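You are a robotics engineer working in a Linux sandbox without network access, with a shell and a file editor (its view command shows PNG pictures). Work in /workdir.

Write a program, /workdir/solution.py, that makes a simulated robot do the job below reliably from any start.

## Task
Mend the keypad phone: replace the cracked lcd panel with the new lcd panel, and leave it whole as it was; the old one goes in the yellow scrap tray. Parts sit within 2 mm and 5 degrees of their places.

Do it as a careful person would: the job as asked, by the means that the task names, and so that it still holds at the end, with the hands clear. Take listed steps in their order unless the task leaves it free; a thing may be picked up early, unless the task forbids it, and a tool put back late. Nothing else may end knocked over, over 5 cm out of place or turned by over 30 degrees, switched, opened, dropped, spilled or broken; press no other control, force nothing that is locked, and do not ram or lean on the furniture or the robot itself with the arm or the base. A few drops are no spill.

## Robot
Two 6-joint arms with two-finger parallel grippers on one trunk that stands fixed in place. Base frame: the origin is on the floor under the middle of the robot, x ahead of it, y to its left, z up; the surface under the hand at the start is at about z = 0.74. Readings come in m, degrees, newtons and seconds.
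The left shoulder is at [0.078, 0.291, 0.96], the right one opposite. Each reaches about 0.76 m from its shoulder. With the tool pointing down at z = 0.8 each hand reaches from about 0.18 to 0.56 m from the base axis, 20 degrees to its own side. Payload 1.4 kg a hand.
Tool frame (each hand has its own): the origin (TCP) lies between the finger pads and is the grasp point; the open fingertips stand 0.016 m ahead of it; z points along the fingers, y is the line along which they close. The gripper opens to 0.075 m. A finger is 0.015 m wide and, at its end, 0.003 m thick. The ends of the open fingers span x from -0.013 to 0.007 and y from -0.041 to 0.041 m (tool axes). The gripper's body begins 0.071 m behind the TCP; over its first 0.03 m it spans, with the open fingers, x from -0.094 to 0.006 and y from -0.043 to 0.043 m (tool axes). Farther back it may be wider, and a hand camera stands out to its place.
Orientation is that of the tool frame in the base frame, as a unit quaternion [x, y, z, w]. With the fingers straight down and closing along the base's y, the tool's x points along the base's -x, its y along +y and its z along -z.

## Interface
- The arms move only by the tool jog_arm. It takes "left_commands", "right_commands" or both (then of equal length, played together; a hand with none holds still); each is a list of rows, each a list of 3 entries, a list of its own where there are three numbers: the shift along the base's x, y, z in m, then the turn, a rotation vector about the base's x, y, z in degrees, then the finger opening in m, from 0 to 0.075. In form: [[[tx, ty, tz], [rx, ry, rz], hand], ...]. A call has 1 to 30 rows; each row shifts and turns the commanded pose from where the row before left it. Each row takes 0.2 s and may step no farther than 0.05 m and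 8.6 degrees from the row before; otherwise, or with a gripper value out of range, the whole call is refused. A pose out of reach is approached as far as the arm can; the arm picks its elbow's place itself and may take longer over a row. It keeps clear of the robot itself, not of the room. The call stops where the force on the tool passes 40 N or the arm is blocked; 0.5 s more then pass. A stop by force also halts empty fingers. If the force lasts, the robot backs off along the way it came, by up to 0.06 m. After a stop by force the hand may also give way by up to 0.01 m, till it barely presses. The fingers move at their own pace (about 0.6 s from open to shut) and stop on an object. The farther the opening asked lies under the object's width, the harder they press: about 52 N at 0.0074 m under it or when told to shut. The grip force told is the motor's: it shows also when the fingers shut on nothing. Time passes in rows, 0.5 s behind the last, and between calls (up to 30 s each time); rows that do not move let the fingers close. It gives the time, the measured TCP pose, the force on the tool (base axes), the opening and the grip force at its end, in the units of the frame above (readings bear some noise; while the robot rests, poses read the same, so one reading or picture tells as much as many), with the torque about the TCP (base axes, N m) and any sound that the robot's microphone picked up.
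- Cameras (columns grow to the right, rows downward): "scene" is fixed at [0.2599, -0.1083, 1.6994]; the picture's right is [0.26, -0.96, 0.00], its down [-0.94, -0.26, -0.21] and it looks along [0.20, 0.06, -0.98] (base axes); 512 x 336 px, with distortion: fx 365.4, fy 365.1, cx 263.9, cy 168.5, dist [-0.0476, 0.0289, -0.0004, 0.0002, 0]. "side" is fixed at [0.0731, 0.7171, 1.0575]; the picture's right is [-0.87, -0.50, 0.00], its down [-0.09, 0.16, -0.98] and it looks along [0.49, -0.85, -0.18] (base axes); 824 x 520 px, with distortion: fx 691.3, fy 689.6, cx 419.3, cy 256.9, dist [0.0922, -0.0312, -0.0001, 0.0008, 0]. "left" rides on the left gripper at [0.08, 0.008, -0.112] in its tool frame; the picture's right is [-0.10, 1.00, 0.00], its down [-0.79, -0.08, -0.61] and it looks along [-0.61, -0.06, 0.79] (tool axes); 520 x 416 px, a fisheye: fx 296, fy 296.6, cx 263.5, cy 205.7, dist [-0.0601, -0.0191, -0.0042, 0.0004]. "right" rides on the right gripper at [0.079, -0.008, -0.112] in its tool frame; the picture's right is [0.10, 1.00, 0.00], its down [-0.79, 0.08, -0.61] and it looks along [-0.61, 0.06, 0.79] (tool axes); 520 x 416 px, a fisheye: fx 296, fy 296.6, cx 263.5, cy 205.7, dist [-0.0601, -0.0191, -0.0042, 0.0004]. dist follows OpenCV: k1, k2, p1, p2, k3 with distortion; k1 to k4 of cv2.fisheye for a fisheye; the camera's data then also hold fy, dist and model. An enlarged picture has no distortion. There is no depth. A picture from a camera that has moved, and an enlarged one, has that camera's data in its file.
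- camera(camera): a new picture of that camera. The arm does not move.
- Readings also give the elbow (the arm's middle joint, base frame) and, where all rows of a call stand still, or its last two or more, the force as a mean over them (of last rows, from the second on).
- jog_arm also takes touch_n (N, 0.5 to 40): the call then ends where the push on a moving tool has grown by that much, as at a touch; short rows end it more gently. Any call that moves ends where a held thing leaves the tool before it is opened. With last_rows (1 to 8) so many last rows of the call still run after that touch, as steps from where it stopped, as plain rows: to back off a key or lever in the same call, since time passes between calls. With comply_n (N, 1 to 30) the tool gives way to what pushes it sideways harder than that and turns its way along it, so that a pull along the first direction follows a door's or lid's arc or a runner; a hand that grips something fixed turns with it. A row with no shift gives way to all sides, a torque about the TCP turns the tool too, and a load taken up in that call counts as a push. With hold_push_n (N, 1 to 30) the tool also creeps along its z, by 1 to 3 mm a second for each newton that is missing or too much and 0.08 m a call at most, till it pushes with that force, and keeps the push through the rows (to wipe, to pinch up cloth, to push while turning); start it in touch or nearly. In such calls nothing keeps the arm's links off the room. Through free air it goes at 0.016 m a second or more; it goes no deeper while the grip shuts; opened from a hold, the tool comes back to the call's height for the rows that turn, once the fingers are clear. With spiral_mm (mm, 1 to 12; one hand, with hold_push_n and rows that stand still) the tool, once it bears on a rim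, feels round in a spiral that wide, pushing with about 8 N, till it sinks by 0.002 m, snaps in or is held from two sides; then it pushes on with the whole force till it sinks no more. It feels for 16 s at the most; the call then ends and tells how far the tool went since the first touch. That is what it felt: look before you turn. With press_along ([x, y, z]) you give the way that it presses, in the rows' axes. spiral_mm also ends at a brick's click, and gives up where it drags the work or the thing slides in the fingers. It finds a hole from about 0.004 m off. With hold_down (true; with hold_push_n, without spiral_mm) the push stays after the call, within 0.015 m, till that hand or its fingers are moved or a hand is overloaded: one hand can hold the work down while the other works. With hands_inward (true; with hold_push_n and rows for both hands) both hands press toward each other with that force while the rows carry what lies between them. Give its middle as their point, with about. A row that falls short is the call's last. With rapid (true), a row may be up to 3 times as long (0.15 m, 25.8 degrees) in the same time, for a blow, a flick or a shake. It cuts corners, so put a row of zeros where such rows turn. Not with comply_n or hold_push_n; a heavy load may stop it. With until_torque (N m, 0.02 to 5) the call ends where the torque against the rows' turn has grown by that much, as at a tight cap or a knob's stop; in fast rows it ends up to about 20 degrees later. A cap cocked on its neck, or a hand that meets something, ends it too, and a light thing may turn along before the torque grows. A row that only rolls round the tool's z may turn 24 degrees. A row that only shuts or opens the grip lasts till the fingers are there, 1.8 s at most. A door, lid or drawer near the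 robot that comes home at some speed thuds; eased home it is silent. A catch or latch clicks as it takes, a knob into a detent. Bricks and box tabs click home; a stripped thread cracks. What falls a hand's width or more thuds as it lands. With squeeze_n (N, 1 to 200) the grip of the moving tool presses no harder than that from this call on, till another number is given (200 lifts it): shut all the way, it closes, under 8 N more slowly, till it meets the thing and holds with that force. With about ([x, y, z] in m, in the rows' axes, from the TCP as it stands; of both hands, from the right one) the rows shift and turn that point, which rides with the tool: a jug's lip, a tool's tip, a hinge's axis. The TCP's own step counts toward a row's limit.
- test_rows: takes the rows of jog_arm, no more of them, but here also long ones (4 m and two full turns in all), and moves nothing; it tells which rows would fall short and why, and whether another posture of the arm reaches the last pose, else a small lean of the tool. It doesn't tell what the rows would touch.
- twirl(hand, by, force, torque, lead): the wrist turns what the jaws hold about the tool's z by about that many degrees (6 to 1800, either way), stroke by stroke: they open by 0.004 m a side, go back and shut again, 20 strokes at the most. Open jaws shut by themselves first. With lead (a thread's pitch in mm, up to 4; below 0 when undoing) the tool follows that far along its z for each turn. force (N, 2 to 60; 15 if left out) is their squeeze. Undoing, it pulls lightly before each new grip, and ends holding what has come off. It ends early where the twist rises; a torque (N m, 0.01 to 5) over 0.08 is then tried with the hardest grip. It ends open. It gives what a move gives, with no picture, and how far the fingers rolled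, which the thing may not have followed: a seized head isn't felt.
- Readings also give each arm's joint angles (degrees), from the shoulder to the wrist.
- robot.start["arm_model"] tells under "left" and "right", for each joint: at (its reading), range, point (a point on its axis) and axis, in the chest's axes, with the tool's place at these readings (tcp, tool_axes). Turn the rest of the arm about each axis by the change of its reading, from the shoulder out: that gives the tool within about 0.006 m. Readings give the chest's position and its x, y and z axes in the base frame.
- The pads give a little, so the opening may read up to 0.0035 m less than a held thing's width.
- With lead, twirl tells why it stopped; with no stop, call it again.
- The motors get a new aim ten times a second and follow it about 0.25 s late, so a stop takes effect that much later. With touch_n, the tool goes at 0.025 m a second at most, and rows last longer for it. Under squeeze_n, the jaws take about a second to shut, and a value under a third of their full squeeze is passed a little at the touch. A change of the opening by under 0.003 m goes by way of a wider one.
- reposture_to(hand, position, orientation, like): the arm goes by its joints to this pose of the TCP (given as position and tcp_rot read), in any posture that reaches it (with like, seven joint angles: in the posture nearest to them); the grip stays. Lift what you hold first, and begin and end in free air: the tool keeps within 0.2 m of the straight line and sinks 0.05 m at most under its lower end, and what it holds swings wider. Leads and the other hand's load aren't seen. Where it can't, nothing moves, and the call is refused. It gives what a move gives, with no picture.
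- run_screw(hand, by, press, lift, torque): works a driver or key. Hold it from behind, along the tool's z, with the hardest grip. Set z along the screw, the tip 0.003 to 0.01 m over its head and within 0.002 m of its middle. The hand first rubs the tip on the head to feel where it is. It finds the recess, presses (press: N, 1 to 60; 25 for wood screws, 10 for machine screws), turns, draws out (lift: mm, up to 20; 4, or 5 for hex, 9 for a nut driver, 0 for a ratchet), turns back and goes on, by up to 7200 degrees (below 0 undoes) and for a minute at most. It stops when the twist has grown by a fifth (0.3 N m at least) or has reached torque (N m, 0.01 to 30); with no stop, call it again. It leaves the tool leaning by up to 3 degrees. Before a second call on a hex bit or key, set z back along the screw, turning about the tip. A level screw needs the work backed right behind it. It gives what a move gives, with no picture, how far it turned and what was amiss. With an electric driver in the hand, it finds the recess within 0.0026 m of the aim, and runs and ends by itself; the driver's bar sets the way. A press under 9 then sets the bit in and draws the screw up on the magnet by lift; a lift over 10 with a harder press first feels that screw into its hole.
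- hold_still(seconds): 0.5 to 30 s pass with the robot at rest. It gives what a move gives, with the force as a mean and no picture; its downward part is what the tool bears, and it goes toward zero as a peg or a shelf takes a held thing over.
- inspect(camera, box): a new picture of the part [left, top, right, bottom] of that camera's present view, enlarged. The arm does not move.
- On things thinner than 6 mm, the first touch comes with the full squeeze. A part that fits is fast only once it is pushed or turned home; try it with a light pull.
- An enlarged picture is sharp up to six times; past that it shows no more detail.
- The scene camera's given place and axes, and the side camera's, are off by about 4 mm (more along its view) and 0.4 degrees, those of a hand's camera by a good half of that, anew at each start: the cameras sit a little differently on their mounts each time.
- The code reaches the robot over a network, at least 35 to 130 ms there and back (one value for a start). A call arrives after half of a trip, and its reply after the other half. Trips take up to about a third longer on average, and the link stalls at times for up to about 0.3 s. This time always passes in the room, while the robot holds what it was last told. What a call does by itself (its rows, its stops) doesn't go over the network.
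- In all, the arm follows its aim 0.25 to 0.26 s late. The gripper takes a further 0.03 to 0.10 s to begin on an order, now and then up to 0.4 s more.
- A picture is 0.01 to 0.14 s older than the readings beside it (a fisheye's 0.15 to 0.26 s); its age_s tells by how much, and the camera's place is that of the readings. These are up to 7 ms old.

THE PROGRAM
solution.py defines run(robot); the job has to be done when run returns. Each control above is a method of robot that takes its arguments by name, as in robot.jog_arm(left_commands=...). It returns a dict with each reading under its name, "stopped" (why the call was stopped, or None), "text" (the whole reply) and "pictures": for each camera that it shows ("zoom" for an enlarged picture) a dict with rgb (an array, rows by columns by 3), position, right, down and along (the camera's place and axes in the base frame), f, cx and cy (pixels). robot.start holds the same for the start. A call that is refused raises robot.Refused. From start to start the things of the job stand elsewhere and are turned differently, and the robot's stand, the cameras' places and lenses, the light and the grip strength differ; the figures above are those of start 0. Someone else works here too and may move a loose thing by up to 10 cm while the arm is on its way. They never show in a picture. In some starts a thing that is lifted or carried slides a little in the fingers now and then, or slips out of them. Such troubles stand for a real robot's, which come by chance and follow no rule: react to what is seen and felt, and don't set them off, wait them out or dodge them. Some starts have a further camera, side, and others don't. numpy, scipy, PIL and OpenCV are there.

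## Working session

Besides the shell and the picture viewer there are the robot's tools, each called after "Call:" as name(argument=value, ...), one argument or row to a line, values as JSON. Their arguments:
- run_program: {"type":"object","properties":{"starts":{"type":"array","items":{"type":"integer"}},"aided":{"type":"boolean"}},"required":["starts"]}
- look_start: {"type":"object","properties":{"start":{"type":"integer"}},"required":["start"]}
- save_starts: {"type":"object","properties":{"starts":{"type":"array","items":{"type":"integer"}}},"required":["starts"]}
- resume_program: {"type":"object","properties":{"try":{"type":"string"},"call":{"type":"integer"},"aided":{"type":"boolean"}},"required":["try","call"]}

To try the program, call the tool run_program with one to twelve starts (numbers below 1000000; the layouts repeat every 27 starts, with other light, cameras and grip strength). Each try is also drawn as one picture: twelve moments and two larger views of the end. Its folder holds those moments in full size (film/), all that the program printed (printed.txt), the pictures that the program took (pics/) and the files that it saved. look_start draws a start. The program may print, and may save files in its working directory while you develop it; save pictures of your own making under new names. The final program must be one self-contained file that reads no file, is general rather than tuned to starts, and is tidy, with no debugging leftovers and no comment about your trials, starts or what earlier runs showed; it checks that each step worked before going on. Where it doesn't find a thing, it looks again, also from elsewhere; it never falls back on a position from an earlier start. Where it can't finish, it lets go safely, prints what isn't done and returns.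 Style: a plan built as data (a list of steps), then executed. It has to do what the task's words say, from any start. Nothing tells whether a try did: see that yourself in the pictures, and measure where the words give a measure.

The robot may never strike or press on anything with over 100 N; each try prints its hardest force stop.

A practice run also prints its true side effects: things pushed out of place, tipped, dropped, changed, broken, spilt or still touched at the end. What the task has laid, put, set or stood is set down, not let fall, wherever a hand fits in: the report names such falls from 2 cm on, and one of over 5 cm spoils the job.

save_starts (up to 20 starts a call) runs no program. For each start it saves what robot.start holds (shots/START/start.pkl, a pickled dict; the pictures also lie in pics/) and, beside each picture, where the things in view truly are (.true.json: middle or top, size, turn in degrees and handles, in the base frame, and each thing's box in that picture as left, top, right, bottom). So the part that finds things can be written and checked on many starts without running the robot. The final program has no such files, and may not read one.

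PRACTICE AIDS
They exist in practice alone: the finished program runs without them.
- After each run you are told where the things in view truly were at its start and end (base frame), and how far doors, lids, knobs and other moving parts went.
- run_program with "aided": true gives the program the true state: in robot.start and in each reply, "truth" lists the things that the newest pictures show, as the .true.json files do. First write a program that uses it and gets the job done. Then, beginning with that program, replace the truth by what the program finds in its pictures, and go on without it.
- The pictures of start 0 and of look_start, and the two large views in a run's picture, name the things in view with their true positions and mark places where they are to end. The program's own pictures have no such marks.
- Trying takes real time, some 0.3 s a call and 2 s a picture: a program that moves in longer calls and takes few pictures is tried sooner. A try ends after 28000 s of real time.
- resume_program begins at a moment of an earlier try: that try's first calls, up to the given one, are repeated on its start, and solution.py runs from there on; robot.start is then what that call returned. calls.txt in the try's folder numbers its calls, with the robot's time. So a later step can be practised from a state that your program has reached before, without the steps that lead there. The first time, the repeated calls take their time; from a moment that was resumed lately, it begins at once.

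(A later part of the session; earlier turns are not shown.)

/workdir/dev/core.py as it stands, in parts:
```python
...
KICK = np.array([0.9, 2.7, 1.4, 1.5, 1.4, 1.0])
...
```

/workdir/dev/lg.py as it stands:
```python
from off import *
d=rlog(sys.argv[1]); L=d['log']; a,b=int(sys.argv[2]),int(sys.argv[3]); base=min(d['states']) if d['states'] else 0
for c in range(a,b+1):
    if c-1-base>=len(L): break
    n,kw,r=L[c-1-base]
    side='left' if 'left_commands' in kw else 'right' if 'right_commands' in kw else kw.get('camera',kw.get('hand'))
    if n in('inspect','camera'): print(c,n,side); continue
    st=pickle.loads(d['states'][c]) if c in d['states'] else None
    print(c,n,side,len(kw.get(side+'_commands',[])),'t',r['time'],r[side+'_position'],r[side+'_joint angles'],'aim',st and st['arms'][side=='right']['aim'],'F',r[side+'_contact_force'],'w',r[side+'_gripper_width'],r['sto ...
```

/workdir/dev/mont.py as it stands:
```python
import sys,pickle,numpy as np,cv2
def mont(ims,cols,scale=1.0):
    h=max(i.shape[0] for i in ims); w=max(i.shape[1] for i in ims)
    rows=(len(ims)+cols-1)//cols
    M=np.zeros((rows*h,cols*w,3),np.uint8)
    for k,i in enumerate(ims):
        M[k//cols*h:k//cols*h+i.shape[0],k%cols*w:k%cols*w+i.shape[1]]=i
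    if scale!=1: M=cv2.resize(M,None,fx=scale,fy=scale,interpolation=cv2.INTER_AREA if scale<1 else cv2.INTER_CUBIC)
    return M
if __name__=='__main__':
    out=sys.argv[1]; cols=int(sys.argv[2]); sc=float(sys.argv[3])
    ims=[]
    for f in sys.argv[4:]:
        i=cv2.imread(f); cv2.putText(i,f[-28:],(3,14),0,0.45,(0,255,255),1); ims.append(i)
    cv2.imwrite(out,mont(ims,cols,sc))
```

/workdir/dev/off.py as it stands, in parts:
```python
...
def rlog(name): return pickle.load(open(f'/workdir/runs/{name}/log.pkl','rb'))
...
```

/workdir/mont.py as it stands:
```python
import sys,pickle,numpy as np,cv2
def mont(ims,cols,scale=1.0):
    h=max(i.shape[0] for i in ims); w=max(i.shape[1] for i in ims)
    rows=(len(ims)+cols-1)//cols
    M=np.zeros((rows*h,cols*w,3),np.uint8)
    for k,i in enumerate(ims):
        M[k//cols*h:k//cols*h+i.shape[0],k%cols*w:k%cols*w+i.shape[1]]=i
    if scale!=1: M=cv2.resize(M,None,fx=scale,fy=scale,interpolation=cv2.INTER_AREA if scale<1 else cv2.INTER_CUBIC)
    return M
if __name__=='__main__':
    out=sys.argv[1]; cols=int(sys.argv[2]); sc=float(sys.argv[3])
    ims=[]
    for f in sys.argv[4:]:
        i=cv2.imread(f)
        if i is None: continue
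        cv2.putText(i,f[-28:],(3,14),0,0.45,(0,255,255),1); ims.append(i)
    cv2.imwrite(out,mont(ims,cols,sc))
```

View /workdir/v/m.jpg

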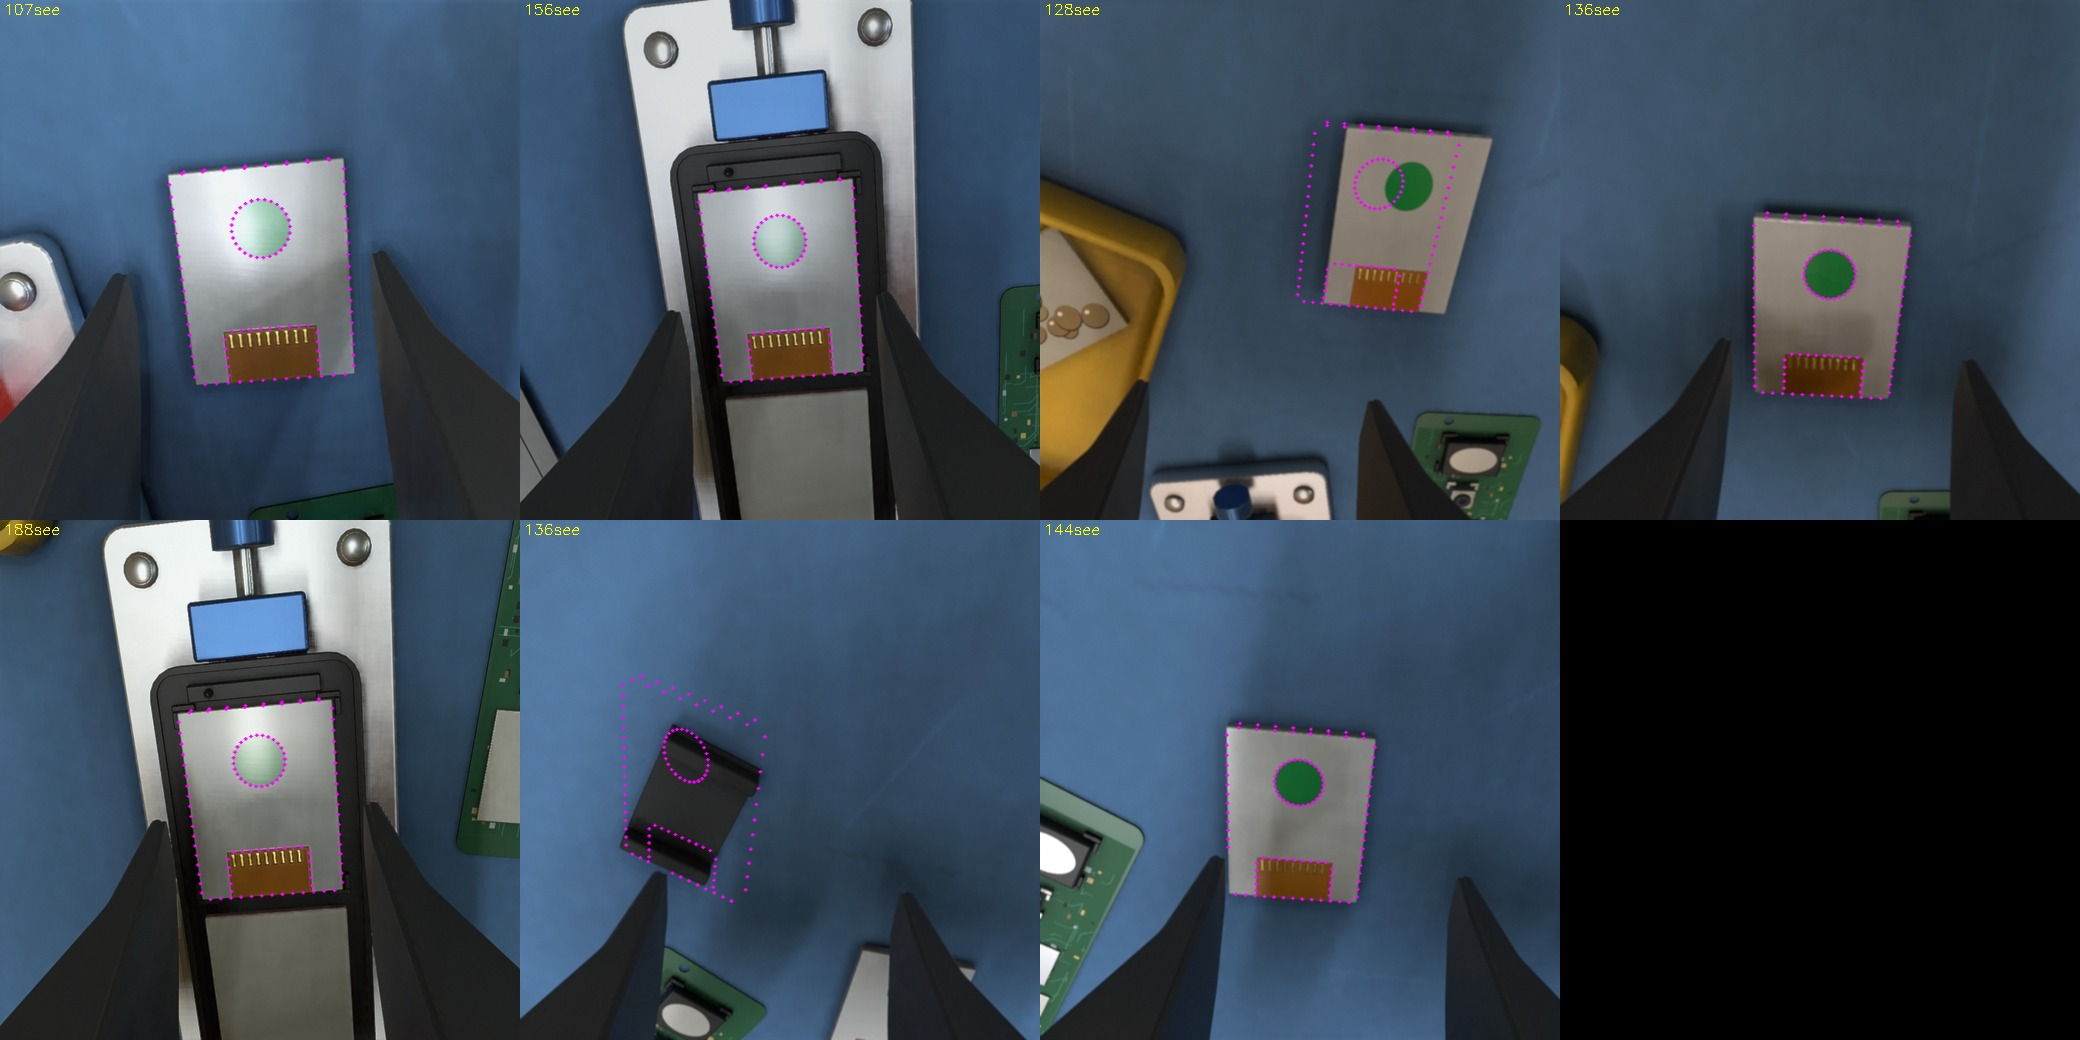

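```bash
cd /workdir; for s in 3 21; do echo "#### $s"; awk '/===== put the cracked/{f=1} f' runs/032_start$s/trace.txt | grep -av "lined\|sync" | cut -c1-200 | head -64; done; echo "#### 1"; head -40 runs/032_start1/trace.txt | grep -av "lined\|sync" | cut -c1-200 | tail -26
```

```text
#### 3
===== put the cracked panel in the scrap tray n 77
direct -944.03 right (270, 5)
relay 1.4 [350.00   0.00 740.00] -90.0 left (270, 5) right (270, -35)
PICK cracked panel left (270, 5) n 77
  see cracked panel 0.98 82 moved [-0.04  0.02  0.21  0.18 -0.03  0.00] at [532.42  67.86 765.73] tilt 0.18 seat [-0.04  0.02  0.21  0.18 -0.03  0.00]
  see cracked panel 1.0 84 moved [ 0.00  0.01  0.01 -0.11  0.05  0.00] at [532.42  67.87 765.74] tilt 0.07 seat [-0.04  0.03  0.22  0.07  0.02  0.01]
   land 5 5 sank 5.23 ahead [ 0.05  3.47 -0.12  0.09  0.03  0.09] lag 1.65 push 1.79 F [-2.70  1.10  4.80]
  grip 34.1 n 87 [ 0.31  1.69 -0.06 -0.12  0.17  0.07]
  load cracked panel 0.89 56 w 34.1 moved [-0.07 -0.26 -0.50  0.11 -0.67 -0.06] held [ 0.08 -1.42  1.13 -4.99  0.49  0.01]
SET DOWN cracked panel [350.00   0.00 740.00] n 89
  [call 90] stopped in row 11 (left hand): the held thing left the tool; the commanded pose is now the measured one None
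TROUBLE put the cracked panel in the scrap tray the left arm was stopped: stopped in row 11 (left hand): the held thing left the tool; the commanded pose is now the measured one n 91
search cracked panel 0.87 [536.00 -64.00 740.00] 7.5
search cracked panel 0.69 [ 460.00 -234.00  740.00] -90.0
search cracked panel 0.68 [ 494.00 -228.00  740.00] 112.5
search cracked panel 0.87 [536.00 -60.00 740.00] 7.5
search cracked panel 0.73 [462.00  52.00 740.00] -112.5
direct 1.4 right (270, -35)
PICK cracked panel right (270, -35) n 102
  see cracked panel 0.52 44 moved [-12.87   8.68  11.93   1.07   2.69  11.59] at [449.13  60.68 751.93] tilt 2.89 seat 
TROUBLE put the cracked panel in the scrap tray the cracked panel is not where it was n 105
search cracked panel 0.87 [536.00 -64.00 740.00] 7.5
search cracked panel 0.69 [ 460.00 -234.00  740.00] -90.0
search cracked panel 0.68 [ 496.00 -228.00  740.00] 112.5
search cracked panel 0.88 [536.00 -62.00 740.00] 7.5
search cracked panel 0.72 [462.00  52.00 740.00] -112.5
direct 1.4 right (270, -35)
PICK cracked panel right (270, -35) n 115
  see cracked panel 0.63 53 moved [ 18.69 -18.26   2.52  -0.30   0.71  10.65] at [480.69  33.74 742.52] tilt 0.77 seat 
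TROUBLE put the cracked panel in the scrap tray the cracked panel is not where it was n 118
search cracked panel 0.87 [536.00 -64.00 740.00] 7.5
search cracked panel 0.69 [ 462.00 -234.00  740.00] -90.0
search cracked panel 0.68 [ 494.00 -228.00  740.00] 112.5
search cracked panel 0.87 [536.00 -62.00 740.00] 7.5
search cracked panel 0.72 [462.00  52.00 740.00] -112.5
direct 1.4 right (270, -35)
PICK cracked panel right (270, -35) n 128
  see cracked panel 0.58 49 moved [ 19.74 -18.64   1.91  -0.82   0.52  10.40] at [481.74  33.36 741.91] tilt 0.96 seat 
TROUBLE put the cracked panel in the scrap tray the cracked panel is not where it was n 131
search cracked panel 0.87 [536.00 -64.00 740.00] 7.5
search cracked panel 0.7 [ 462.00 -234.00  740.00] -90.0
search cracked panel 0.68 [ 492.00 -228.00  740.00] 112.5
search cracked panel 0.87 [536.00 -62.00 740.00] 7.5
search cracked panel 0.72 [462.00  52.00 740.00] -112.5
direct 1.4 right (270, -35)
PICK cracked panel right (270, -35) n 141
  see cracked panel 0.51 39 moved [ -9.20 -13.22   6.55   7.04  -2.79  15.50] at [452.80  38.78 746.55] tilt 7.55 seat 
TROUBLE put the cracked panel in the scrap tray the cracked panel is not where it was n 144
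GAVE UP
#### 21
===== put the cracked panel in the scrap tray n 102
direct 2.0 left (270, 5)
PICK cracked panel left (270, 5) n 102
  see cracked panel 0.99 83 moved [-0.03 -0.00  0.23  0.06  0.04  0.01] at [533.66  63.46 765.76] tilt 0.07 seat [-0.03 -0.00  0.23  0.06  0.04  0.01]
  see cracked panel 0.98 82 moved [-0.01  0.11 -0.00 -0.08 -0.22 -0.00] at [533.64  63.57 765.76] tilt 0.18 seat [-0.05  0.11  0.23 -0.02 -0.18  0.01]
  see cracked panel 0.96 81 moved [ 0.00 -0.01  0.10  0.01  0.17  0.00] at [533.65  63.56 765.86] tilt 0.02 seat [-0.04  0.10  0.32 -0.01 -0.02  0.01]
   land 5 5 sank 4.36 ahead [-0.01  3.22  0.08 -0.12 -0.00  0.00] lag 1.36 push 1.81 F [-3.40  1.90  5.80]
  grip 33.8 n 117 [ 0.84  0.68  0.04  0.64 -0.53  0.28]
  load cracked panel 0.89 55 w 33.8 moved [-0.07 -0.03 -0.76  0.36 -0.15 -0.04] held [ 0.07 -0.63  1.31 -6.00  0.69 -0.22]
  [call 120] stopped in row 19 (left hand): the held thing left the tool; the commanded pose is now the measured one None
TROUBLE put the cracked panel in the scrap tray the left arm was stopped: stopped in row 19 (left hand): the held thing left the tool; the commanded pose is now the measured one n 121
search cracked panel 0.9 [414.00  44.00 740.00] -90.0
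===== fit the new panel n 128
direct -823.19 left (270, 17)
relay 1.4 [298.00   6.00 740.00] -90.0 right (270, -35) left (270, 5)
PICK new panel right (270, -35) n 128
  see new panel 0.98 110 moved [-0.41  2.38  1.82  0.62  0.05  1.58] at [589.59 -39.62 741.82] tilt 0.62 seat 
  see new panel 0.94 105 moved [-1.04  1.43 -0.36  0.05  0.12  0.13] at [588.55 -38.19 741.46] tilt 0.69 seat 
  see new panel 0.94 105 moved [-2.33  0.78  0.24 -0.02 -0.05 -0.14] at [586.23 -37.41 741.70] tilt 0.66 seat 
  see new panel 0.96 108 moved [ 0.18  0.49  0.16  0.05 -0.01  0.02] at [586.41 -36.91 741.86] tilt 0.71 seat 
   land 5 5 sank 4.68 ahead [ 0.05  3.89 -0.32  0.07  0.01 -0.01] lag 1.66 push 2.01 F [-1.10 -2.40  6.40]
  grip 34.1 n 166 [ 2.70  0.34  0.58 -0.87  0.18 -0.09]
  load new panel 0.94 90 w 34.1 moved [-0.21 -0.42 -1.80 -0.20  0.03 -0.20] held [ 0.05 -0.67  4.16 36.07  0.27  0.23]
SET DOWN new panel [298.00   6.00 740.00] n 168
TROUBLE fit the new panel the right arm was stopped: row 28 (row 28: the arm would meet the robot's body; short by 0.01 m and 3.0 degrees) n 170
SET DOWN new panel [302.00  -2.00 740.00] n 172
  load new panel 0.88 84 w 34.1 moved [ 0.02  0.04 -0.05  0.00 -0.04  0.02] held [ 0.06 -0.70  4.21 36.03  0.29  0.21]
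   land 61.46 61.46 sank 40.14 ahead [-0.06  2.79  3.32  1.31 -0.11  0.23] lag 1.73 push 0.94 F [-3.70 -4.10 13.20]
direct 2.0 left (270, 5)
PICK new panel left (270, 5) n 189
  see new panel 0.49 49 moved [12.44 -2.19  2.68 -1.52 -3.11  2.45] at [369.82  61.72 742.68] tilt 3.46 seat 
TROUBLE fit the new panel the new panel is not where it was n 192
search new panel 0.84 [368.00  60.00 740.00] -22.5
direct 2.0 left (270, 5)
PICK new panel left (270, 5) n 198
  see new panel 0.96 107 moved [-1.72  3.44  3.77 -0.11  0.15 -0.76] at [366.28  63.44 743.77] tilt 0.18 seat 
  see new panel 0.9 101 moved [-0.04  0.47 -0.33  0.13 -0.20 -0.13] at [366.24  63.91 743.44] tilt 0.06 seat 
  see new panel 0.9 101 moved [-1.16  0.70  0.06  0.19  0.11 -0.28] at [365.08  64.61 743.50] tilt 0.22 seat 
  see new panel 0.9 93 moved [-2.88  3.75 -0.04 -0.09 -0.01 -2.57] at [362.21  68.36 743.46] tilt 0.13 seat 
  see new panel 0.91 95 moved [-1.26  2.43 -0.06  0.17  0.23 -0.66] at [360.94  70.79 743.40] tilt 0.4 seat 
   land 5 5 sank 0.68 ahead [-0.06  3.02  0.16 -0.15 -0.07 -0.01] lag 1.12 push 1.28 F [-1.30 -0.30  9.80]
  grip 0.2 n 233 [-2.98  5.09 -3.32 -0.10  0.07 -0.53]
TROUBLE fit the new panel the fingers missed the new panel n 233
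direct 2.0 left (270, 5)
PICK new panel left (270, 5) n 235
  see new panel 1.0 97 moved [ 8.11 -4.67  0.14 -0.11 -0.23  4.54] at [369.05  66.12 743.54] tilt 0.19 seat 
  see new panel 0.92 103 moved [-1.48 -1.61 -0.00 -0.12  0.05 -0.26] at [367.57  64.51 743.54] tilt 0.12 seat 
  see new panel 0.96 107 moved [-0.35 -0.13  0.20 -0.04  0.08 -0.08] at [367.22  64.38 743.74] tilt 0.2 seat 
   land 5 5 sank 2.83 ahead [-0.04  2.86 -0.01 -0.01 -0.32 -0.09] lag 1.15 push 1.3 F [-3.30  2.30  7.20]
  grip 0.0 n 245 [-2.61  0.89 -3.13 -0.93  0.39  0.09]
TROUBLE fit the new panel the fingers missed the new panel n 245
direct 2.0 left (270, 5)
PICK new panel left (270, 5) n 247
  see new panel 1.0 112 moved [ 4.16 -1.36  0.14  0.07  0.15  2.24] at [371.38  63.02 743.88] tilt 0.36 seat 
  see new panel 0.99 111 moved [ 0.11  0.47 -0.23  0.13 -0.24  0.02] at [371.49  63.49 743.65] tilt 0.24 seat 
  see new panel 0.91 102 moved [-0.77 -0.68  0.02 -0.06  0.16 -0.05] at [370.72  62.81 743.67] tilt 0.31 seat 
   land 5 5 sank 2.0 ahead [-0.13  2.97  0.08 -0.02 -0.18 -0.01] lag 1.2 push 1.31 F [-2.70  2.10  6.20]
  grip 0.1 n 260 [-4.04  2.79 -3.39  0.85 -0.33  0.23]
TROUBLE fit the new panel the fingers missed the new panel n 260
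GAVE UP
#### 1
fingers right 0.97 [ 1.53  0.30 -0.01 -0.01 -0.06  0.00] [0.06 0.03 0.12 0.06 0.08 0.08]
search phone 0.94 [538.00  50.00 740.00] 0.0
  holder 0.75 [536.58  48.64 740.14] -0.09
search scrap tray 0.94 [ 596.00 -102.00  740.00] 150.0
search new panel 0.92 [ 476.00 -126.00  740.00] -15.0
  wide 0.53 88 0.87 157
===== take off the cover n 13
direct 1.9 left (270, 10)
PICK cover left (270, 10) n 13
  see cover 0.87 101 moved [-0.00 -0.10  0.27 -0.08 -0.03 -0.04] at [536.57  48.54 774.41] tilt 0.08 seat [-0.00 -0.10  0.27 -0.08 -0.03 -0.04]
  see cover 0.94 109 moved [ 0.05  0.02 -0.24  0.14 -0.19  0.04] at [536.63  48.56 774.17] tilt 0.22 seat [ 0.05 -0.08  0.02  0.06 -0.22 -0.00]
  see cover 0.94 109 moved [ 0.00  0.00  0.03 -0.04  0.23 -0.00] at [536.63  48.56 774.20] tilt 0.03 seat [ 0.05 -0.08  0.05  0.02  0.01 -0.01]
  grip 47.6 n 22 [-0.04 -0.30 -0.87 -0.29  0.18 -0.09]
  [call 23] None pop
  load cover 0.89 93 w 47.6 moved [-0.15  0.41 -0.35  0.60  0.20 -0.06] held [  0.12  -0.08   3.58 -10.31  -0.39   0.11]
SET DOWN cover [322.00 162.00 740.00] n 24
  [call 25] stopped in row 19 (left hand): the held thing left the tool; the commanded pose is now the measured one None
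TROUBLE take off the cover the left arm was stopped: stopped in row 19 (left hand): the held thing left the tool; the commanded pose is now the measured one n 26
search cover 0.93 [420.00 126.00 740.00] 0.0
===== take off the rear housing n 32
direct 1.9 left (270, 10)
PICK rear housing left (270, 10) n 32
  see rear housing 0.94 177 moved [-0.01  0.12 -0.70  0.14  0.43 -0.00] at [536.56  48.76 766.44] tilt 0.45 seat [-0.01  0.12 -0.70  0.14  0.43 -0.00]
  see rear housing 0.93 174 moved [ 0.02  0.04  0.02  0.01 -0.18  0.01] at [536.58  48.80 766.47] tilt 0.29 seat [ 0.00  0.16 -0.68  0.16  0.24  0.01]
  see rear housing 0.93 174 moved [-0.01 -0.01  0.05 -0.01  0.04  0.01] at [536.57  48.79 766.52] tilt 0.32 seat [-0.00  0.15 -0.63  0.15  0.29  0.01]
  grip 47.2 n 44 [ 0.21  0.21  0.49  0.19 -0.46  0.26]
```

```bash
cd /workdir/dev; echo 21; python3 lg.py 032_start21 167 176 | cut -c1-330; python3 lg.py 032_start21 14 26 | cut -c1-330; echo 1; grep -a "TROUBLE put" -B8 ../runs/032_start1/trace.txt | cut -c1-200; echo 5;  grep -a "TROUBLE snap" -B8 ../runs/032_start5/trace.txt | cut -c1-200
```

```text
21
167 jog_arm right 9 t 246.7 [0.5771, -0.0459, 0.7685] [20.8, 67.1, 0.0, 52.0, 36.4, 61.4, -42.6] aim [ 20.76  69.18  47.29  39.98  61.40 -44.02] F [2.0, 0.7, -0.9] w 0.0341  []
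168 inspect right
169 jog_arm right 30 t 253.4 [0.3137, 0.0243, 0.7971] [57.5, 31.0, 0.0, 110.8, 17.6, 114.2, 45.3] aim [ 57.50  30.96 110.78  17.60 114.22  45.29] F [2.0, 4.1, -1.5] w 0.0341  [('right hand out of reach, approached as far as the arm can', "row 28 (row 28: the arm would meet the robot's body; short by 0.01 m and 3.0 degrees)")]
170 reposture_to right 0 t 254.2 [0.3233, 0.0363, 0.8089] [57.3, 31.1, 0.0, 107.7, 18.6, 114.3, 44.8] aim [ 57.43  32.38 106.58  20.43 114.12  43.87] F [-1.8, -1.9, 0.4] w 0.0341  []
171 jog_arm right 1 t 254.9 [0.3208, 0.0338, 0.808] [57.4, 31.2, 0.0, 107.7, 19.6, 114.3, 44.7] aim [ 57.43  32.38 106.58  20.43 114.12  43.87] F [-2.0, -3.3, 0.4] w 0.0341  []
172 jog_arm right 7 t 256.9 [0.3272, 0.0429, 0.8255] [57.5, 31.1, 0.0, 102.9, 24.3, 114.3, 44.0] aim [ 57.37  32.00 102.54  24.78 114.18  43.29] F [-0.2, -2.2, 0.4] w 0.0341  []
173 jog_arm right 14 t 260.4 [0.3046, -0.0018, 0.765] [50.8, 27.1, 0.0, 132.4, -15.0, 90.8, 1.7] aim [ 50.85  26.03 132.22 -15.73  90.74   1.97] F [-0.3, 1.0, -1.7] w 0.0341  []
174 inspect right
175 jog_arm right 2 t 261.7 [0.3107, 0.0063, 0.7703] [50.9, 27.3, 0.0, 130.9, -14.8, 90.9, 1.7] aim [ 50.79  28.65 129.83 -13.36  90.71   1.16] F [-2.2, -1.6, 0.8] w 0.0341  []
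176 jog_arm right 2 t 262.6 [0.314, 0.0118, 0.7729] [50.9, 27.6, 0.0, 129.6, -14.2, 90.7, 1.8] aim [ 50.83  28.74 128.42 -12.99  90.78   1.07] F [-1.5, -1.1, 2.4] w 0.0341  []
14 jog_arm left 18 t 28.9 [0.5297, 0.0965, 0.8259] [19.7, 66.9, 0.0, 35.8, 82.0, 92.8, 110.5] aim [ 19.51  66.33  36.20  81.23  92.62 110.92] F [1.3, -0.3, 0.1] w 0.0749  []
15 inspect left
16 jog_arm left 6 t 31.1 [0.5367, 0.094, 0.8078] [19.8, 67.8, 0.0, 38.1, 77.4, 92.9, 110.7] aim [ 19.71  67.80  38.27  77.23  92.98 110.72] F [3.4, -0.8, -0.1] w 0.0749  []
17 jog_arm left 2 t 32.1 [0.54, 0.093, 0.799] [19.9, 68.9, 0.0, 37.8, 76.1, 93.5, 110.8] aim [ 19.86  68.92  38.12  76.27  93.40 110.77] F [2.1, 0.5, 0.4] w 0.0749  []
18 jog_arm left 2 t 33.0 [0.5383, 0.0941, 0.7963] [19.9, 68.6, 0.0, 39.0, 75.5, 93.5, 110.8] aim [ 19.87  68.85  38.99  75.52  93.44 110.78] F [2.5, -0.7, -0.2] w 0.0749  []
19 jog_arm left 2 t 34.0 [0.5375, 0.0944, 0.7942] [19.9, 68.4, 0.0, 40.0, 74.9, 93.4, 110.8] aim [ 19.84  68.64  39.59  75.07  93.33 110.78] F [1.6, -2.3, 0.9] w 0.0749  []
20 inspect left
21 jog_arm left 2 t 35.3 [0.5353, 0.0942, 0.7913] [19.9, 68.2, 0.0, 41.1, 74.3, 93.1, 110.8] aim [ 19.81  68.48  41.16  74.21  92.93 110.78] F [2.2, -1.2, 1.5] w 0.0749  []
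22 jog_arm left 2 t 36.3 [0.5352, 0.0937, 0.7897] [19.8, 68.2, 0.0, 41.4, 73.9, 92.8, 110.8] aim [ 19.81  68.33  41.66  73.82  92.87 110.78] F [-0.8, 0.1, 0.1] w 0.0749  []
23 jog_arm left 2 t 37.4 [0.5344, 0.0951, 0.7896] [19.9, 68.1, 0.0, 41.6, 74.0, 93.5, 110.8] aim [ 19.97  68.37  41.46  74.07  93.39 110.97] F [-1.0, 0.1, 0.1] w 0.0749  []
24 inspect left
25 jog_arm left 1 t 40.0 [0.5345, 0.0954, 0.7893] [19.9, 68.1, 0.0, 41.7, 73.9, 93.5, 110.8] aim [ 19.97  68.37  41.46  74.07  93.39 110.97] F [0.9, -0.1, 0.3] w 0.0475  []
26 jog_arm left 9 t 42.5 [0.5299, 0.0973, 0.7972] [19.9, 68.4, 0.0, 39.2, 77.5, 93.5, 110.7] aim [ 19.87  67.54  38.49  77.80  93.41 110.86] F [1.8, -0.7, -1.2] w 0.0475  [('heard', 'pop')]
1
  see cracked panel 1.0 84 moved [-0.19  0.69  0.42  0.11 -0.14  0.01] at [349.58   1.21 741.64] tilt 0.79 seat 
   land 5 5 sank 6.28 ahead [ 0.01  2.69 -0.13  0.26 -0.01  0.01] lag 1.43 push 1.42 F [-0.10 -0.50  5.50]
  grip 34.1 n 105 [-0.43  0.79  1.93  0.13 -0.22 -0.06]
  load cracked panel 0.94 58 w 34.1 moved [-0.55 -0.03  0.21 -0.47  0.26  0.25] held [-0.03  1.01 -0.19  0.04  0.34 -0.18]
  see scrap tray 0.96 0 moved [12.25  1.27  0.00  0.00  0.00  0.50] at [ 608.25 -100.73  740.00] tilt 0.0 seat 
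SET DOWN cracked panel [ 598.68 -108.41  748.78] n 109
  load cracked panel 0.92 57 w 34.1 moved [ 0.09  0.03 -0.07 -0.20  0.11  0.02] held [-0.03  0.94 -0.10  0.22  0.49 -0.24]
   land 1.83 1.83 sank 6.37 ahead [-0.02  2.82 -0.92  1.05  0.01 -0.01] lag 1.73 push 1.16 F [4.40 2.30 6.10]
TROUBLE put the cracked panel in the scrap tray the right arm was stopped: row 1 (row 1: the arm can't take that pose from this posture; short by 0.0 m and 3.0 degrees) n 124
5
  home? [-0.11  0.05 -0.33  0.04  0.05  0.18 -0.11 -0.01 -0.15  0.04 -0.01  0.36]
===== snap the rear housing on n 223
direct 2.0 left (270, 0)
PICK rear housing left (270, 0) n 223
  see rear housing 0.92 165 moved [ 0.12 -0.46 -0.34  0.14 -0.11  0.02] at [394.00 192.05 737.97] tilt 0.51 seat 
  lined [-1.26  3.69  2.98 -0.59 -0.05 -0.02] n 236
  see rear housing 0.94 153 moved [-0.71 -1.07 -0.03  0.02  0.13 -0.31] at [393.29 190.97 737.94] tilt 0.61 seat 
  [call 244] stopped in row 2 (left hand): the force on the tool passed its limit at 40 N (the readings are from after the stop); the commanded pose is now the measured one None
TROUBLE snap the rear housing on the left arm was stopped: stopped in row 2 (left hand): the force on the tool passed its limit at 40 N (the readings are from after the stop); the commanded pose is no
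```

```bash
cd /workdir/dev; python3 lg.py 032_start21 27 32 | cut -c1-330; sed -n 8,22p ../runs/032_start21/trace.txt | cut -c1-180; echo 1; python3 lg.py 032_start1 106 125 | cut -c1-300; echo 5;  python3 lg.py 032_start5 224 246 | cut -c1-250; grep -a "^2[2-4][0-9] " ../runs/032_start5/trace2.txt | cut -c1-200
```

```text
27 inspect left
28 jog_arm left 30 t 50.0 [0.32, 0.1919, 0.7688] [15.6, 19.5, 0.0, 136.0, 23.8, 92.7, 106.8] aim [ 15.23  20.41 136.23  22.99  91.95 105.95] F [-1.0, 0.0, 1.8] w 0.0475  []
29 jog_arm left 3 t 51.1 [0.3231, 0.1913, 0.7766] [15.5, 18.0, 0.0, 135.5, 25.2, 92.7, 106.8] aim [ 15.56  18.08 134.88  25.29  92.79 106.90] F [-1.1, 1.0, 0.2] w 0.0472  []
30 inspect left
31 jog_arm left 2 t 52.4 [0.3171, 0.1935, 0.7665] [15.6, 20.3, 0.0, 135.5, 25.0, 92.9, 106.8] aim [ 15.63  19.21 135.38  25.13  92.90 106.99] F [-0.1, -0.8, -0.9] w 0.0472  []
32 jog_arm left 2 t 53.4 [0.3137, 0.1936, 0.7601] [16.0, 21.7, 0.0, 135.5, 24.7, 93.3, 107.1] aim [ 15.83  20.88 135.35  24.85  93.20 107.21] F [-0.7, 0.4, -1.6] w 0.0472  []
  sync right 0.92 165 [ 2.83  1.68  3.87 -0.30 -1.94 -1.22]
  sync left 0.86 150 [  1.32 -10.35   3.72  -3.46  -2.67  -2.12]
===== take off the cover n 13
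direct 2.0 left (270, 0)
PICK cover left (270, 0) n 13
  sync left 0.99 152 [-2.98  1.81 -0.17 -0.27  0.29  0.49]
  see cover 0.89 95 moved [ 0.09 -0.08  0.24 -0.00 -0.11 -0.02] at [533.69  87.27 774.32] tilt 0.11 seat [ 0.09 -0.08  0.24 -0.00 -0.11 -0.02]
  lined [ 0.37 -0.27  0.03  0.14  0.44 -0.04] n 19
  sync left 0.99 129 [ 1.59  0.80  0.18 -0.02  0.03  0.07]
  see cover 0.92 98 moved [ 0.04  0.08 -0.09 -0.08  0.30 -0.04] at [533.73  87.34 774.24] tilt 0.21 seat [ 0.13 -0.00  0.15 -0.08  0.19 -0.06]
  lined [ 1.29 -0.06  0.71 -0.27  0.54  0.02] n 23
  sync left 0.87 112 [ 0.07 -0.12  0.98  0.35 -0.02 -0.12]
  see cover 0.93 99 moved [ 0.11 -0.12  0.92  0.46 -0.16 -0.11] at [533.84  87.22 775.16] tilt 0.38 seat [ 0.24 -0.12  1.07  0.38  0.03 -0.18]
  grip 47.5 n 25 [-0.01 -1.50 -0.46 -0.41  0.14 -0.03]
  [call 26] None pop
1
106 jog_arm right 9 t 172.6 [0.3328, 0.006, 0.7716] [43.4, 45.7, 0.0, 89.6, 40.9, 88.4, 43.6] aim [43.14 45.59 88.88 40.38 87.95 43.39] F [0.5, 0.4, -0.7] w 0.0341  []
107 inspect right
108 jog_arm right 30 t 179.8 [0.5777, -0.1094, 0.8198] [20.0, 68.4, 0.0, 34.2, 59.0, 89.5, 0.7] aim [19.75 70.71 30.54 60.94 88.43  0.45] F [-3.0, -1.7, -0.4] w 0.0341  []
109 inspect right
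110 jog_arm right 10 t 183.2 [0.5853, -0.1079, 0.7802] [19.8, 72.4, 0.0, 35.4, 53.3, 89.4, 0.7] aim [19.45 73.37 31.67 55.04 88.42  0.43] F [4.1, 1.6, -0.5] w 0.0341  []
111 inspect right
112 jog_arm right 2 t 184.7 [0.5873, -0.1082, 0.7707] [19.5, 73.3, 0.0, 35.9, 51.7, 88.6, 0.6] aim [19.38 73.79 33.73 52.75 88.18  0.37] F [7.3, 2.9, -0.1] w 0.0341  []
113 jog_arm right 2 t 185.7 [0.5875, -0.1095, 0.7713] [19.5, 72.7, 0.0, 36.8, 51.1, 89.2, 0.7] aim [19.40 73.76 33.87 52.70 88.19  0.44] F [7.0, 3.0, 2.0] w 0.0341  []
114 jog_arm right 2 t 186.9 [0.5872, -0.1096, 0.7712] [19.5, 72.8, 0.0, 36.8, 51.2, 89.1, 0.6] aim [19.39 73.81 34.69 52.24 88.43  0.45] F [1.8, 0.8, -0.9] w 0.0341  []
115 jog_arm right 2 t 188.1 [0.5869, -0.1093, 0.7709] [19.6, 73.0, 0.0, 36.4, 51.6, 89.1, 0.6] aim [19.40 73.95 34.53 52.44 88.34  0.40] F [6.9, 1.7, 1.6] w 0.0341  []
116 jog_arm right 2 t 189.1 [0.5856, -0.108, 0.7705] [19.7, 72.9, 0.0, 36.5, 51.6, 88.8, 0.6] aim [19.48 73.92 34.01 52.80 88.12  0.39] F [5.6, 2.1, 4.3] w 0.0341  []
117 jog_arm right 2 t 190.1 [0.5859, -0.1079, 0.7705] [19.7, 73.0, 0.0, 36.3, 51.7, 88.8, 0.6] aim [19.49 73.94 34.03 52.87 88.04  0.42] F [7.5, 3.1, 1.3] w 0.0341  []
118 jog_arm right 2 t 191.1 [0.5839, -0.1081, 0.7712] [19.7, 72.7, 0.0, 36.9, 51.9, 88.7, 0.7] aim [19.49 73.92 33.70 53.07 87.97  0.46] F [5.1, 2.5, 0.0] w 0.0341  []
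119 jog_arm right 2 t 192.2 [0.5839, -0.1088, 0.7703] [19.6, 73.0, 0.0, 36.4, 52.2, 88.7, 0.6] aim [19.50 73.87 34.12 53.06 87.97  0.47] F [6.4, 1.9, 0.6] w 0.0341  []
120 jog_arm right 2 t 193.4 [0.5853, -0.1089, 0.7705] [19.6, 72.5, 0.0, 37.5, 51.0, 88.7, 0.6] aim [19.49 73.96 33.54 53.19 87.96  0.48] F [5.5, 2.2, 0.7] w 0.0341  []
121 jog_arm right 2 t 194.4 [0.5836, -0.1091, 0.7711] [19.6, 72.5, 0.0, 37.3, 51.7, 88.7, 0.6] aim [19.46 74.02 34.53 52.77 87.96  0.47] F [0.1, 0.9, -0.5] w 0.0341  []
122 jog_arm right 6 t 196.2 [0.5827, -0.1092, 0.7648] [19.6, 72.8, 0.0, 38.2, 50.6, 88.7, 0.6] aim [19.47 76.79 35.38 52.73 87.96  0.47] F [4.4, 2.3, 6.1] w 0.0341  []
123 jog_arm right 2 t 198.4 [0.5828, -0.1089, 0.7665] [19.6, 72.5, 0.0, 38.4, 50.7, 88.7, 0.6] aim [19.65 72.49 38.36 50.65 88.69  0.60] F [6.1, 2.3, 1.9] w 0.0441  [('right hand out of reach, approached as far as the arm can', "row 1 (row 1: the arm can't take that pose from this posture; short by 
124 reposture_to right 0 t 199.2 [0.5882, -0.1076, 0.7773] [19.6, 72.2, 0.0, 36.7, 51.4, 88.6, 0.6] aim [19.50 72.83 36.46 51.72 87.95  0.48] F [-1.9, -1.0, -0.3] w 0.0441  []
125 jog_arm right 1 t 200.4 [0.5879, -0.1078, 0.7774] [19.5, 72.0, 0.0, 37.1, 51.2, 88.4, 0.6] aim [19.50 72.83 36.46 51.72 87.95  0.48] F [-3.2, -1.3, 0.3] w 0.0521  []
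5
224 jog_arm left 14 t 334.5 [0.3926, 0.2012, 0.7918] [8.4, 30.0, 0.0, 112.6, 40.4, 88.0, 99.5] aim [  8.63  29.24 111.29  40.71  88.10 100.02] F [-0.8, -0.5, -1.3] w 0.0623  []
225 inspect left
226 jog_arm left 5 t 336.7 [0.3971, 0.1999, 0.7744] [8.5, 32.3, 0.0, 113.9, 35.4, 88.0, 100.1] aim [  8.78  32.36 112.70  35.91  88.25 100.35] F [0.5, -0.4, 0.5] w 0.0623  []
227 jog_arm left 2 t 337.6 [0.3983, 0.2002, 0.7643] [8.6, 34.3, 0.0, 113.3, 34.5, 88.4, 100.2] aim [  8.85  33.45 112.41  34.94  88.45 100.30] F [-0.1, -0.8, -1.1] w 0.0623  []
228 jog_arm left 2 t 338.6 [0.4016, 0.1994, 0.764] [8.7, 34.3, 0.0, 113.4, 33.6, 88.5, 100.3] aim [  8.95  34.13 112.70  33.90  88.57 100.46] F [-0.7, 0.0, -0.6] w 0.0623  []
229 jog_arm left 2 t 339.6 [0.4023, 0.198, 0.7635] [8.9, 34.3, 0.0, 113.6, 33.1, 88.5, 100.4] aim [  9.10  34.13 113.32  32.99  88.57 100.61] F [1.1, 0.6, 0.3] w 0.0623  []
230 jog_arm left 2 t 340.5 [0.4021, 0.1978, 0.7634] [9.0, 34.2, 0.0, 113.8, 32.7, 88.5, 100.4] aim [  9.09  34.12 113.47  32.84  88.58 100.64] F [0.8, 0.2, 2.3] w 0.0623  []
231 jog_arm left 2 t 341.5 [0.4018, 0.1977, 0.7634] [8.8, 33.9, 0.0, 114.4, 32.1, 88.1, 100.8] aim [  9.12  34.02 113.78  32.55  88.60 100.77] F [0.7, 0.6, 3.5] w 0.0621  []
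232 jog_arm left 2 t 342.5 [0.4017, 0.1975, 0.7634] [8.8, 33.9, 0.0, 114.4, 32.2, 88.1, 100.6] aim [  9.03  34.31 113.53  32.88  88.47 100.43] F [-0.8, -0.6, 2.1] w 0.0621  []
233 jog_arm left 2 t 343.4 [0.4015, 0.1975, 0.7633] [8.8, 34.0, 0.0, 114.3, 32.3, 88.1, 100.5] aim [  9.05  34.45 113.49  33.05  88.57 100.34] F [-1.6, 0.0, 1.0] w 0.0621  []
234 jog_arm left 2 t 344.4 [0.4018, 0.1978, 0.7632] [8.8, 34.2, 0.0, 113.9, 32.7, 88.1, 100.2] aim [  9.05  34.62 113.40  33.26  88.67 100.25] F [-0.4, 0.2, 2.0] w 0.0621  []
235 jog_arm left 2 t 345.4 [0.4015, 0.1975, 0.7633] [8.8, 33.7, 0.0, 114.8, 31.7, 88.2, 100.5] aim [  9.08  34.41 113.96  32.80  88.82 100.47] F [-0.3, 0.5, 3.6] w 0.0621  []
236 jog_arm left 2 t 346.3 [0.4014, 0.1975, 0.7632] [8.9, 33.9, 0.0, 114.5, 32.1, 88.2, 100.5] aim [  9.08  34.55 114.00  32.85  88.87 100.44] F [1.1, 0.5, 4.1] w 0.0621  []
237 inspect left
238 jog_arm left 2 t 347.6 [0.4018, 0.1987, 0.7631] [8.7, 34.4, 0.0, 113.6, 33.0, 88.1, 100.0] aim [  9.19  34.78 113.78  33.27  88.81 100.15] F [0.3, -0.4, 2.4] w 0.0621  []
239 jog_arm left 2 t 348.6 [0.3991, 0.1972, 0.7628] [9.2, 34.0, 0.0, 114.3, 32.7, 88.7, 100.4] aim [  9.35  34.79 113.94  33.20  88.90 100.27] F [0.1, 0.0, 1.6] w 0.0622  []
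240 jog_arm left 2 t 349.6 [0.3939, 0.1975, 0.7567] [9.1, 35.1, 0.0, 114.3, 33.0, 88.1, 100.0] aim [  9.31  34.98 113.84  33.27  88.80 100.17] F [2.2, 0.7, 0.4] w 0.0622  []
241 jog_arm left 2 t 350.5 [0.4024, 0.1966, 0.7693] [9.0, 32.9, 0.0, 114.4, 32.8, 88.2, 100.4] aim [  9.20  34.90 113.84  33.20  88.68 100.19] F [0.3, 0.9, 1.1] w 0.0622  []
242 jog_arm left 2 t 351.5 [0.3945, 0.1977, 0.7562] [9.3, 35.1, 0.0, 114.3, 32.9, 88.8, 100.4] aim [  9.34  34.64 113.90  33.24  88.98 100.36] F [-0.5, -0.8, 2.0] w 0.0621  []
243 jog_arm left 2 t 352.5 [0.3988, 0.1983, 0.7622] [9.0, 34.1, 0.0, 114.3, 32.8, 88.6, 100.3] aim [  9.20  34.88 113.83  33.21  88.73 100.20] F [-0.9, 0.6, 1.1] w 0.0621  []
244 jog_arm left 2 t 353.5 [0.3947, 0.1977, 0.7563] [9.2, 35.1, 0.0, 114.3, 32.8, 88.6, 100.3] aim [  9.21  35.11 114.31  32.81  88.58 100.30] F [-0.8, 0.5, 2.8] w 0.0617 stopped in row 2 (left hand): the force on the tool passed its limit at 40 N (t
245 reposture_to left 0 t 354.3 [0.3946, 0.1979, 0.7564] [9.2, 35.1, 0.0, 114.3, 32.9, 88.6, 100.3] aim [  9.38  34.87 113.85  33.26  88.90 100.24] F [-1.7, 0.7, 1.2] w 0.0621  []
246 jog_arm left 1 t 355.2 [0.3912, 0.1979, 0.7568] [9.2, 35.0, 0.0, 114.3, 33.8, 88.5, 100.2] aim [  9.38  34.87 113.85  33.26  88.90 100.24] F [0.5, 1.2, 1.9] w 0.0699  []
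222    go [ 0.02  0.08 -0.26  0.19 -0.00 -0.00] [-0.00 -1.00 -1.00  1.00 -0.00  0.00] [ 0.03  0.11 -1.60  0.74  0.10 -0.21] [0.29 1.60 1.03 1.14 0.86 0.97]
224    go [ 0.21 -0.89  0.36 -0.46  0.00  0.73] [-1.00  1.00  1.00 -1.00  1.00 -1.00] [ 0.03  0.13 -1.66  0.78  0.10 -0.21] [0.29 1.58 1.08 1.18 0.86 0.97]
226    go [ 0.25  0.13  0.37 -0.20  0.16  0.32] [ 1.00  1.00  1.00 -1.00  0.74  1.00] [ 0.03 -0.05 -1.58  0.69  0.10 -0.06] [0.29 1.41 1.15 1.27 0.86 0.83]
227    pulse [ 1.23 -0.77 13.99  0.59 -0.07 -0.07] [ 0.53  2.31  0.00 -2.16  0.68  0.38] [ 0.11  2.02 -0.58 -0.89  0.40  0.10]
228    pulse [ 1.63  0.21  3.89  1.07  0.41 -0.08] [ 0.34  0.00  1.15 -1.95  0.14  0.37] [ 0.10 -0.01  0.07 -0.92  0.09  0.10]
229    pulse [ 0.79  3.75  3.69  0.21  0.37 -0.07] [ 0.22  0.00  1.12 -1.11  0.00  0.23] [ 0.21 -0.01  0.17 -0.52  0.01  0.09]
230    pulse [-0.62  4.50  3.23 -0.14  0.32 -0.18] [ 0.00  0.00  0.98 -0.64  0.00  0.12] [ 0.06 -0.10  0.25 -0.35  0.02  0.01]
231    pulse [-0.93  4.46  3.06 -0.34  0.31 -0.23] [-0.03  0.00  0.91 -0.49  0.00  0.19] [-0.17 -0.27  0.59 -0.61 -0.42  0.39]
232    pulse [-1.11  4.13  3.13 -0.57 -0.15  0.33] [ 0.00  0.49  0.00  0.41  0.16 -0.46] [ 0.02  0.01 -0.04  0.06 -0.01 -0.19]
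233    pulse [-1.23  3.95  3.21 -0.54 -0.15  0.12] [ 0.00  0.50  0.00  0.40  0.20 -0.28] [ 0.00  0.08 -0.09  0.10 -0.00 -0.10]
234    pulse [-1.24  3.81  3.05 -0.45 -0.14  0.02] [ 0.00  0.47  0.00  0.39  0.21 -0.20] [-0.04  0.22 -0.39  0.40  0.03 -0.30]
235    pulse [-0.97  4.01  2.95 -0.23 -0.08 -0.24] [ 0.08  0.00  0.83 -0.46  0.25  0.28] [ 0.07 -0.50  0.88 -1.01  0.05  0.31]
236    pulse [-1.16  3.87  3.14 -0.85 -0.12  0.01] [ 0.00  0.49  0.00  0.45  0.15 -0.04] [ 0.04  0.18 -0.31  0.40  0.03  0.01]
238    pulse [-0.14  4.38  3.01 -0.72 -0.07  0.29] [ 0.08  0.49  0.00  0.46  0.00 -0.31] [-0.23  0.50 -0.85  0.94 -0.09 -0.53]
239    pulse [ 0.92  4.67  2.76 -0.13 -0.06 -0.02] [ 0.35  0.00  0.81 -0.40  0.18  0.27] [ 0.57 -0.41  0.69 -0.31  0.58  0.40]
240    pulse [-0.33  2.10  2.57 -0.25  0.50 -0.18] [-0.18  0.48  0.00  0.00 -0.36 -0.19] [-0.17  1.13 -0.01  0.29 -0.55 -0.39]
241    pulse [-0.22 -3.74 -3.62  1.23  0.17 -0.41] [-0.12 -0.62  0.00 -0.27  0.00  0.15] [-0.06 -2.23  0.06 -0.22  0.05  0.41]
242    pulse [-1.02  5.55  9.16 -1.13 -0.14  0.07] [0.12 1.48 0.00 0.00 0.31 0.00] [ 0.31  2.22 -0.07  0.11  0.60 -0.01]
243    pulse [ 0.23 -3.00 -4.03  1.01  0.80 -0.27] [-0.28 -0.63  0.00 -0.14 -0.47 -0.15] [-0.30 -1.01 -0.00 -0.10 -0.20 -0.11]
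247    go [ 0.01 -0.73  1.00 -0.94  0.01  0.09] [-0.00 -1.00 -1.00  1.00 -0.00 -0.00] [ 0.18  0.48 -0.47  0.45  0.32 -0.07] [0.34 1.43 1.23 1.31 0.86 0.89]
248    go [-0.06 -1.73  0.02 -0.38 -0.24  0.18] [-1.00  1.00  1.00 -1.00 -1.00  0.84] [ 0.18  0.33 -0.27  0.26  0.32 -0.07] [0.34 1.58 1.03 1.12 0.86 0.89]
```

```bash
cd /workdir/dev; cat > t27.py <<'X'
from off import *
for run in sys.argv[1:]:
  for f in sorted(glob.glob(f'/workdir/runs/{run}_*')):
    d=rlog(f.split('/')[-1]); B=[[],[]];K=[[],[]]
    for n,s in sorted(d['states'].items()):
        s=pickle.loads(s)
        for i in (0,1): B[i].append(s['arms'][i]['bias']);K[i].append(s['arms'][i]['kick']/KICK)
    st=[i+1 for i,l in enumerate(d['log']) if l[2].get('stopped')]
    o=''
    for i in (0,1):
        b=np.array(B[i]); o+=f" {'LR'[i]} min {np.round(b.min(0),1).tolist()} max {np.round(b.max(0),1).tolist()}"
    print(f.split('_')[-1],st,o)
X
python3 t27.py 032
```

```text
start0 []  L min [-0.2, -0.7, -0.4, -0.7, -0.2, -0.3] max [0.1, 0.2, 0.4, 0.2, 0.1, 0.1] R min [-0.1, -0.2, 0.0, -0.3, -0.1, -0.1] max [0.1, 0.1, 0.2, 0.0, 0.1, 0.1]
start1 [25]  L min [-0.3, -0.5, -0.4, -0.2, -0.1, -0.2] max [0.1, 0.2, 0.0, 0.2, 0.0, 0.1] R min [-0.3, -0.1, -1.9, -0.3, -0.7, -0.2] max [0.0, 1.3, 0.0, 1.1, 0.1, 0.0]
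start11 []  L min [-0.1, -0.4, -1.4, -0.2, -0.3, -0.1] max [0.3, 0.3, 0.0, 0.7, 0.0, 0.4] R min [-0.1, -0.2, -0.2, -0.2, -0.1, -0.0] max [0.1, 0.1, 0.0, 0.2, 0.1, 0.1]
start12 []  L min [-0.2, -0.8, -0.3, -0.3, -0.2, -0.2] max [0.1, 0.2, 0.3, 0.3, 0.2, 0.2] R min [-0.2, -0.3, -0.2, -0.2, -0.2, -0.1] max [0.0, 0.2, 0.1, 0.2, 0.0, 0.0]
start15 []  L min [-0.1, -0.7, -0.3, -0.5, -0.2, -0.2] max [0.3, 0.1, 0.2, 0.2, 0.1, 0.3] R min [0.0, -0.0, 0.0, -0.0, -0.1, -0.0] max [0.1, 0.2, 0.3, 0.0, 0.0, 0.0]
start21 [36, 120]  L min [-0.1, -0.3, -0.8, -0.7, -0.2, -0.5] max [0.1, 0.5, 0.4, 0.7, 1.7, 0.1] R min [-0.3, 0.0, -4.2, -0.3, -0.4, -1.4] max [0.1, 2.4, 0.1, 2.8, 0.1, 0.0]
start3 [90]  L min [-0.1, -0.6, -0.6, -0.2, -0.2, -0.2] max [0.1, 0.1, 0.3, 0.3, 0.2, 0.1] R min [-0.2, -0.1, -0.6, -0.1, -0.3, -0.3] max [0.0, 0.2, 0.0, 0.4, 0.0, 0.0]
start5 [244]  L min [-0.2, -0.9, -1.7, -0.4, -0.1, -0.4] max [0.3, 0.6, 0.5, 0.8, 0.6, 0.3] R min [-0.2, -0.4, -0.1, -0.5, -0.1, -0.2] max [0.0, 0.4, 0.3, 0.1, 0.1, 0.0]
start6 []  L min [-0.2, -0.9, -0.5, -0.3, -0.2, -0.2] max [0.1, 0.1, 0.2, 0.6, 0.1, 0.2] R min [-0.2, -0.1, -0.6, 0.0, -0.1, -0.2] max [0.0, 0.4, 0.1, 0.4, 0.1, 0.0]
start7 []  L min [-0.1, -1.0, -0.4, -0.4, -0.2, -0.3] max [0.2, 0.2, 0.4, 0.2, 0.1, 0.1] R min [-0.1, -0.2, -0.8, 0.0, -0.1, -0.2] max [0.0, 0.2, 0.0, 0.5, 0.0, 0.1]
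start8 []  L min [-0.1, -0.7, -0.5, -0.3, -0.2, -0.2] max [0.0, 0.4, 0.4, 0.3, 0.1, 0.2] R min [-0.1, -0.0, -0.2, -0.2, -0.0, -0.1] max [0.2, 0.2, 0.1, 0.1, 0.1, 0.1]
start9 []  L min [-0.3, -0.4, -0.4, -0.3, -0.3, -0.3] max [0.0, 0.1, 0.3, 0.2, 0.0, 0.1] R min [-0.1, -0.0, -0.1, -0.2, -0.1, -0.0] max [0.2, 0.1, 0.1, 0.0, 0.1, 0.1]
```

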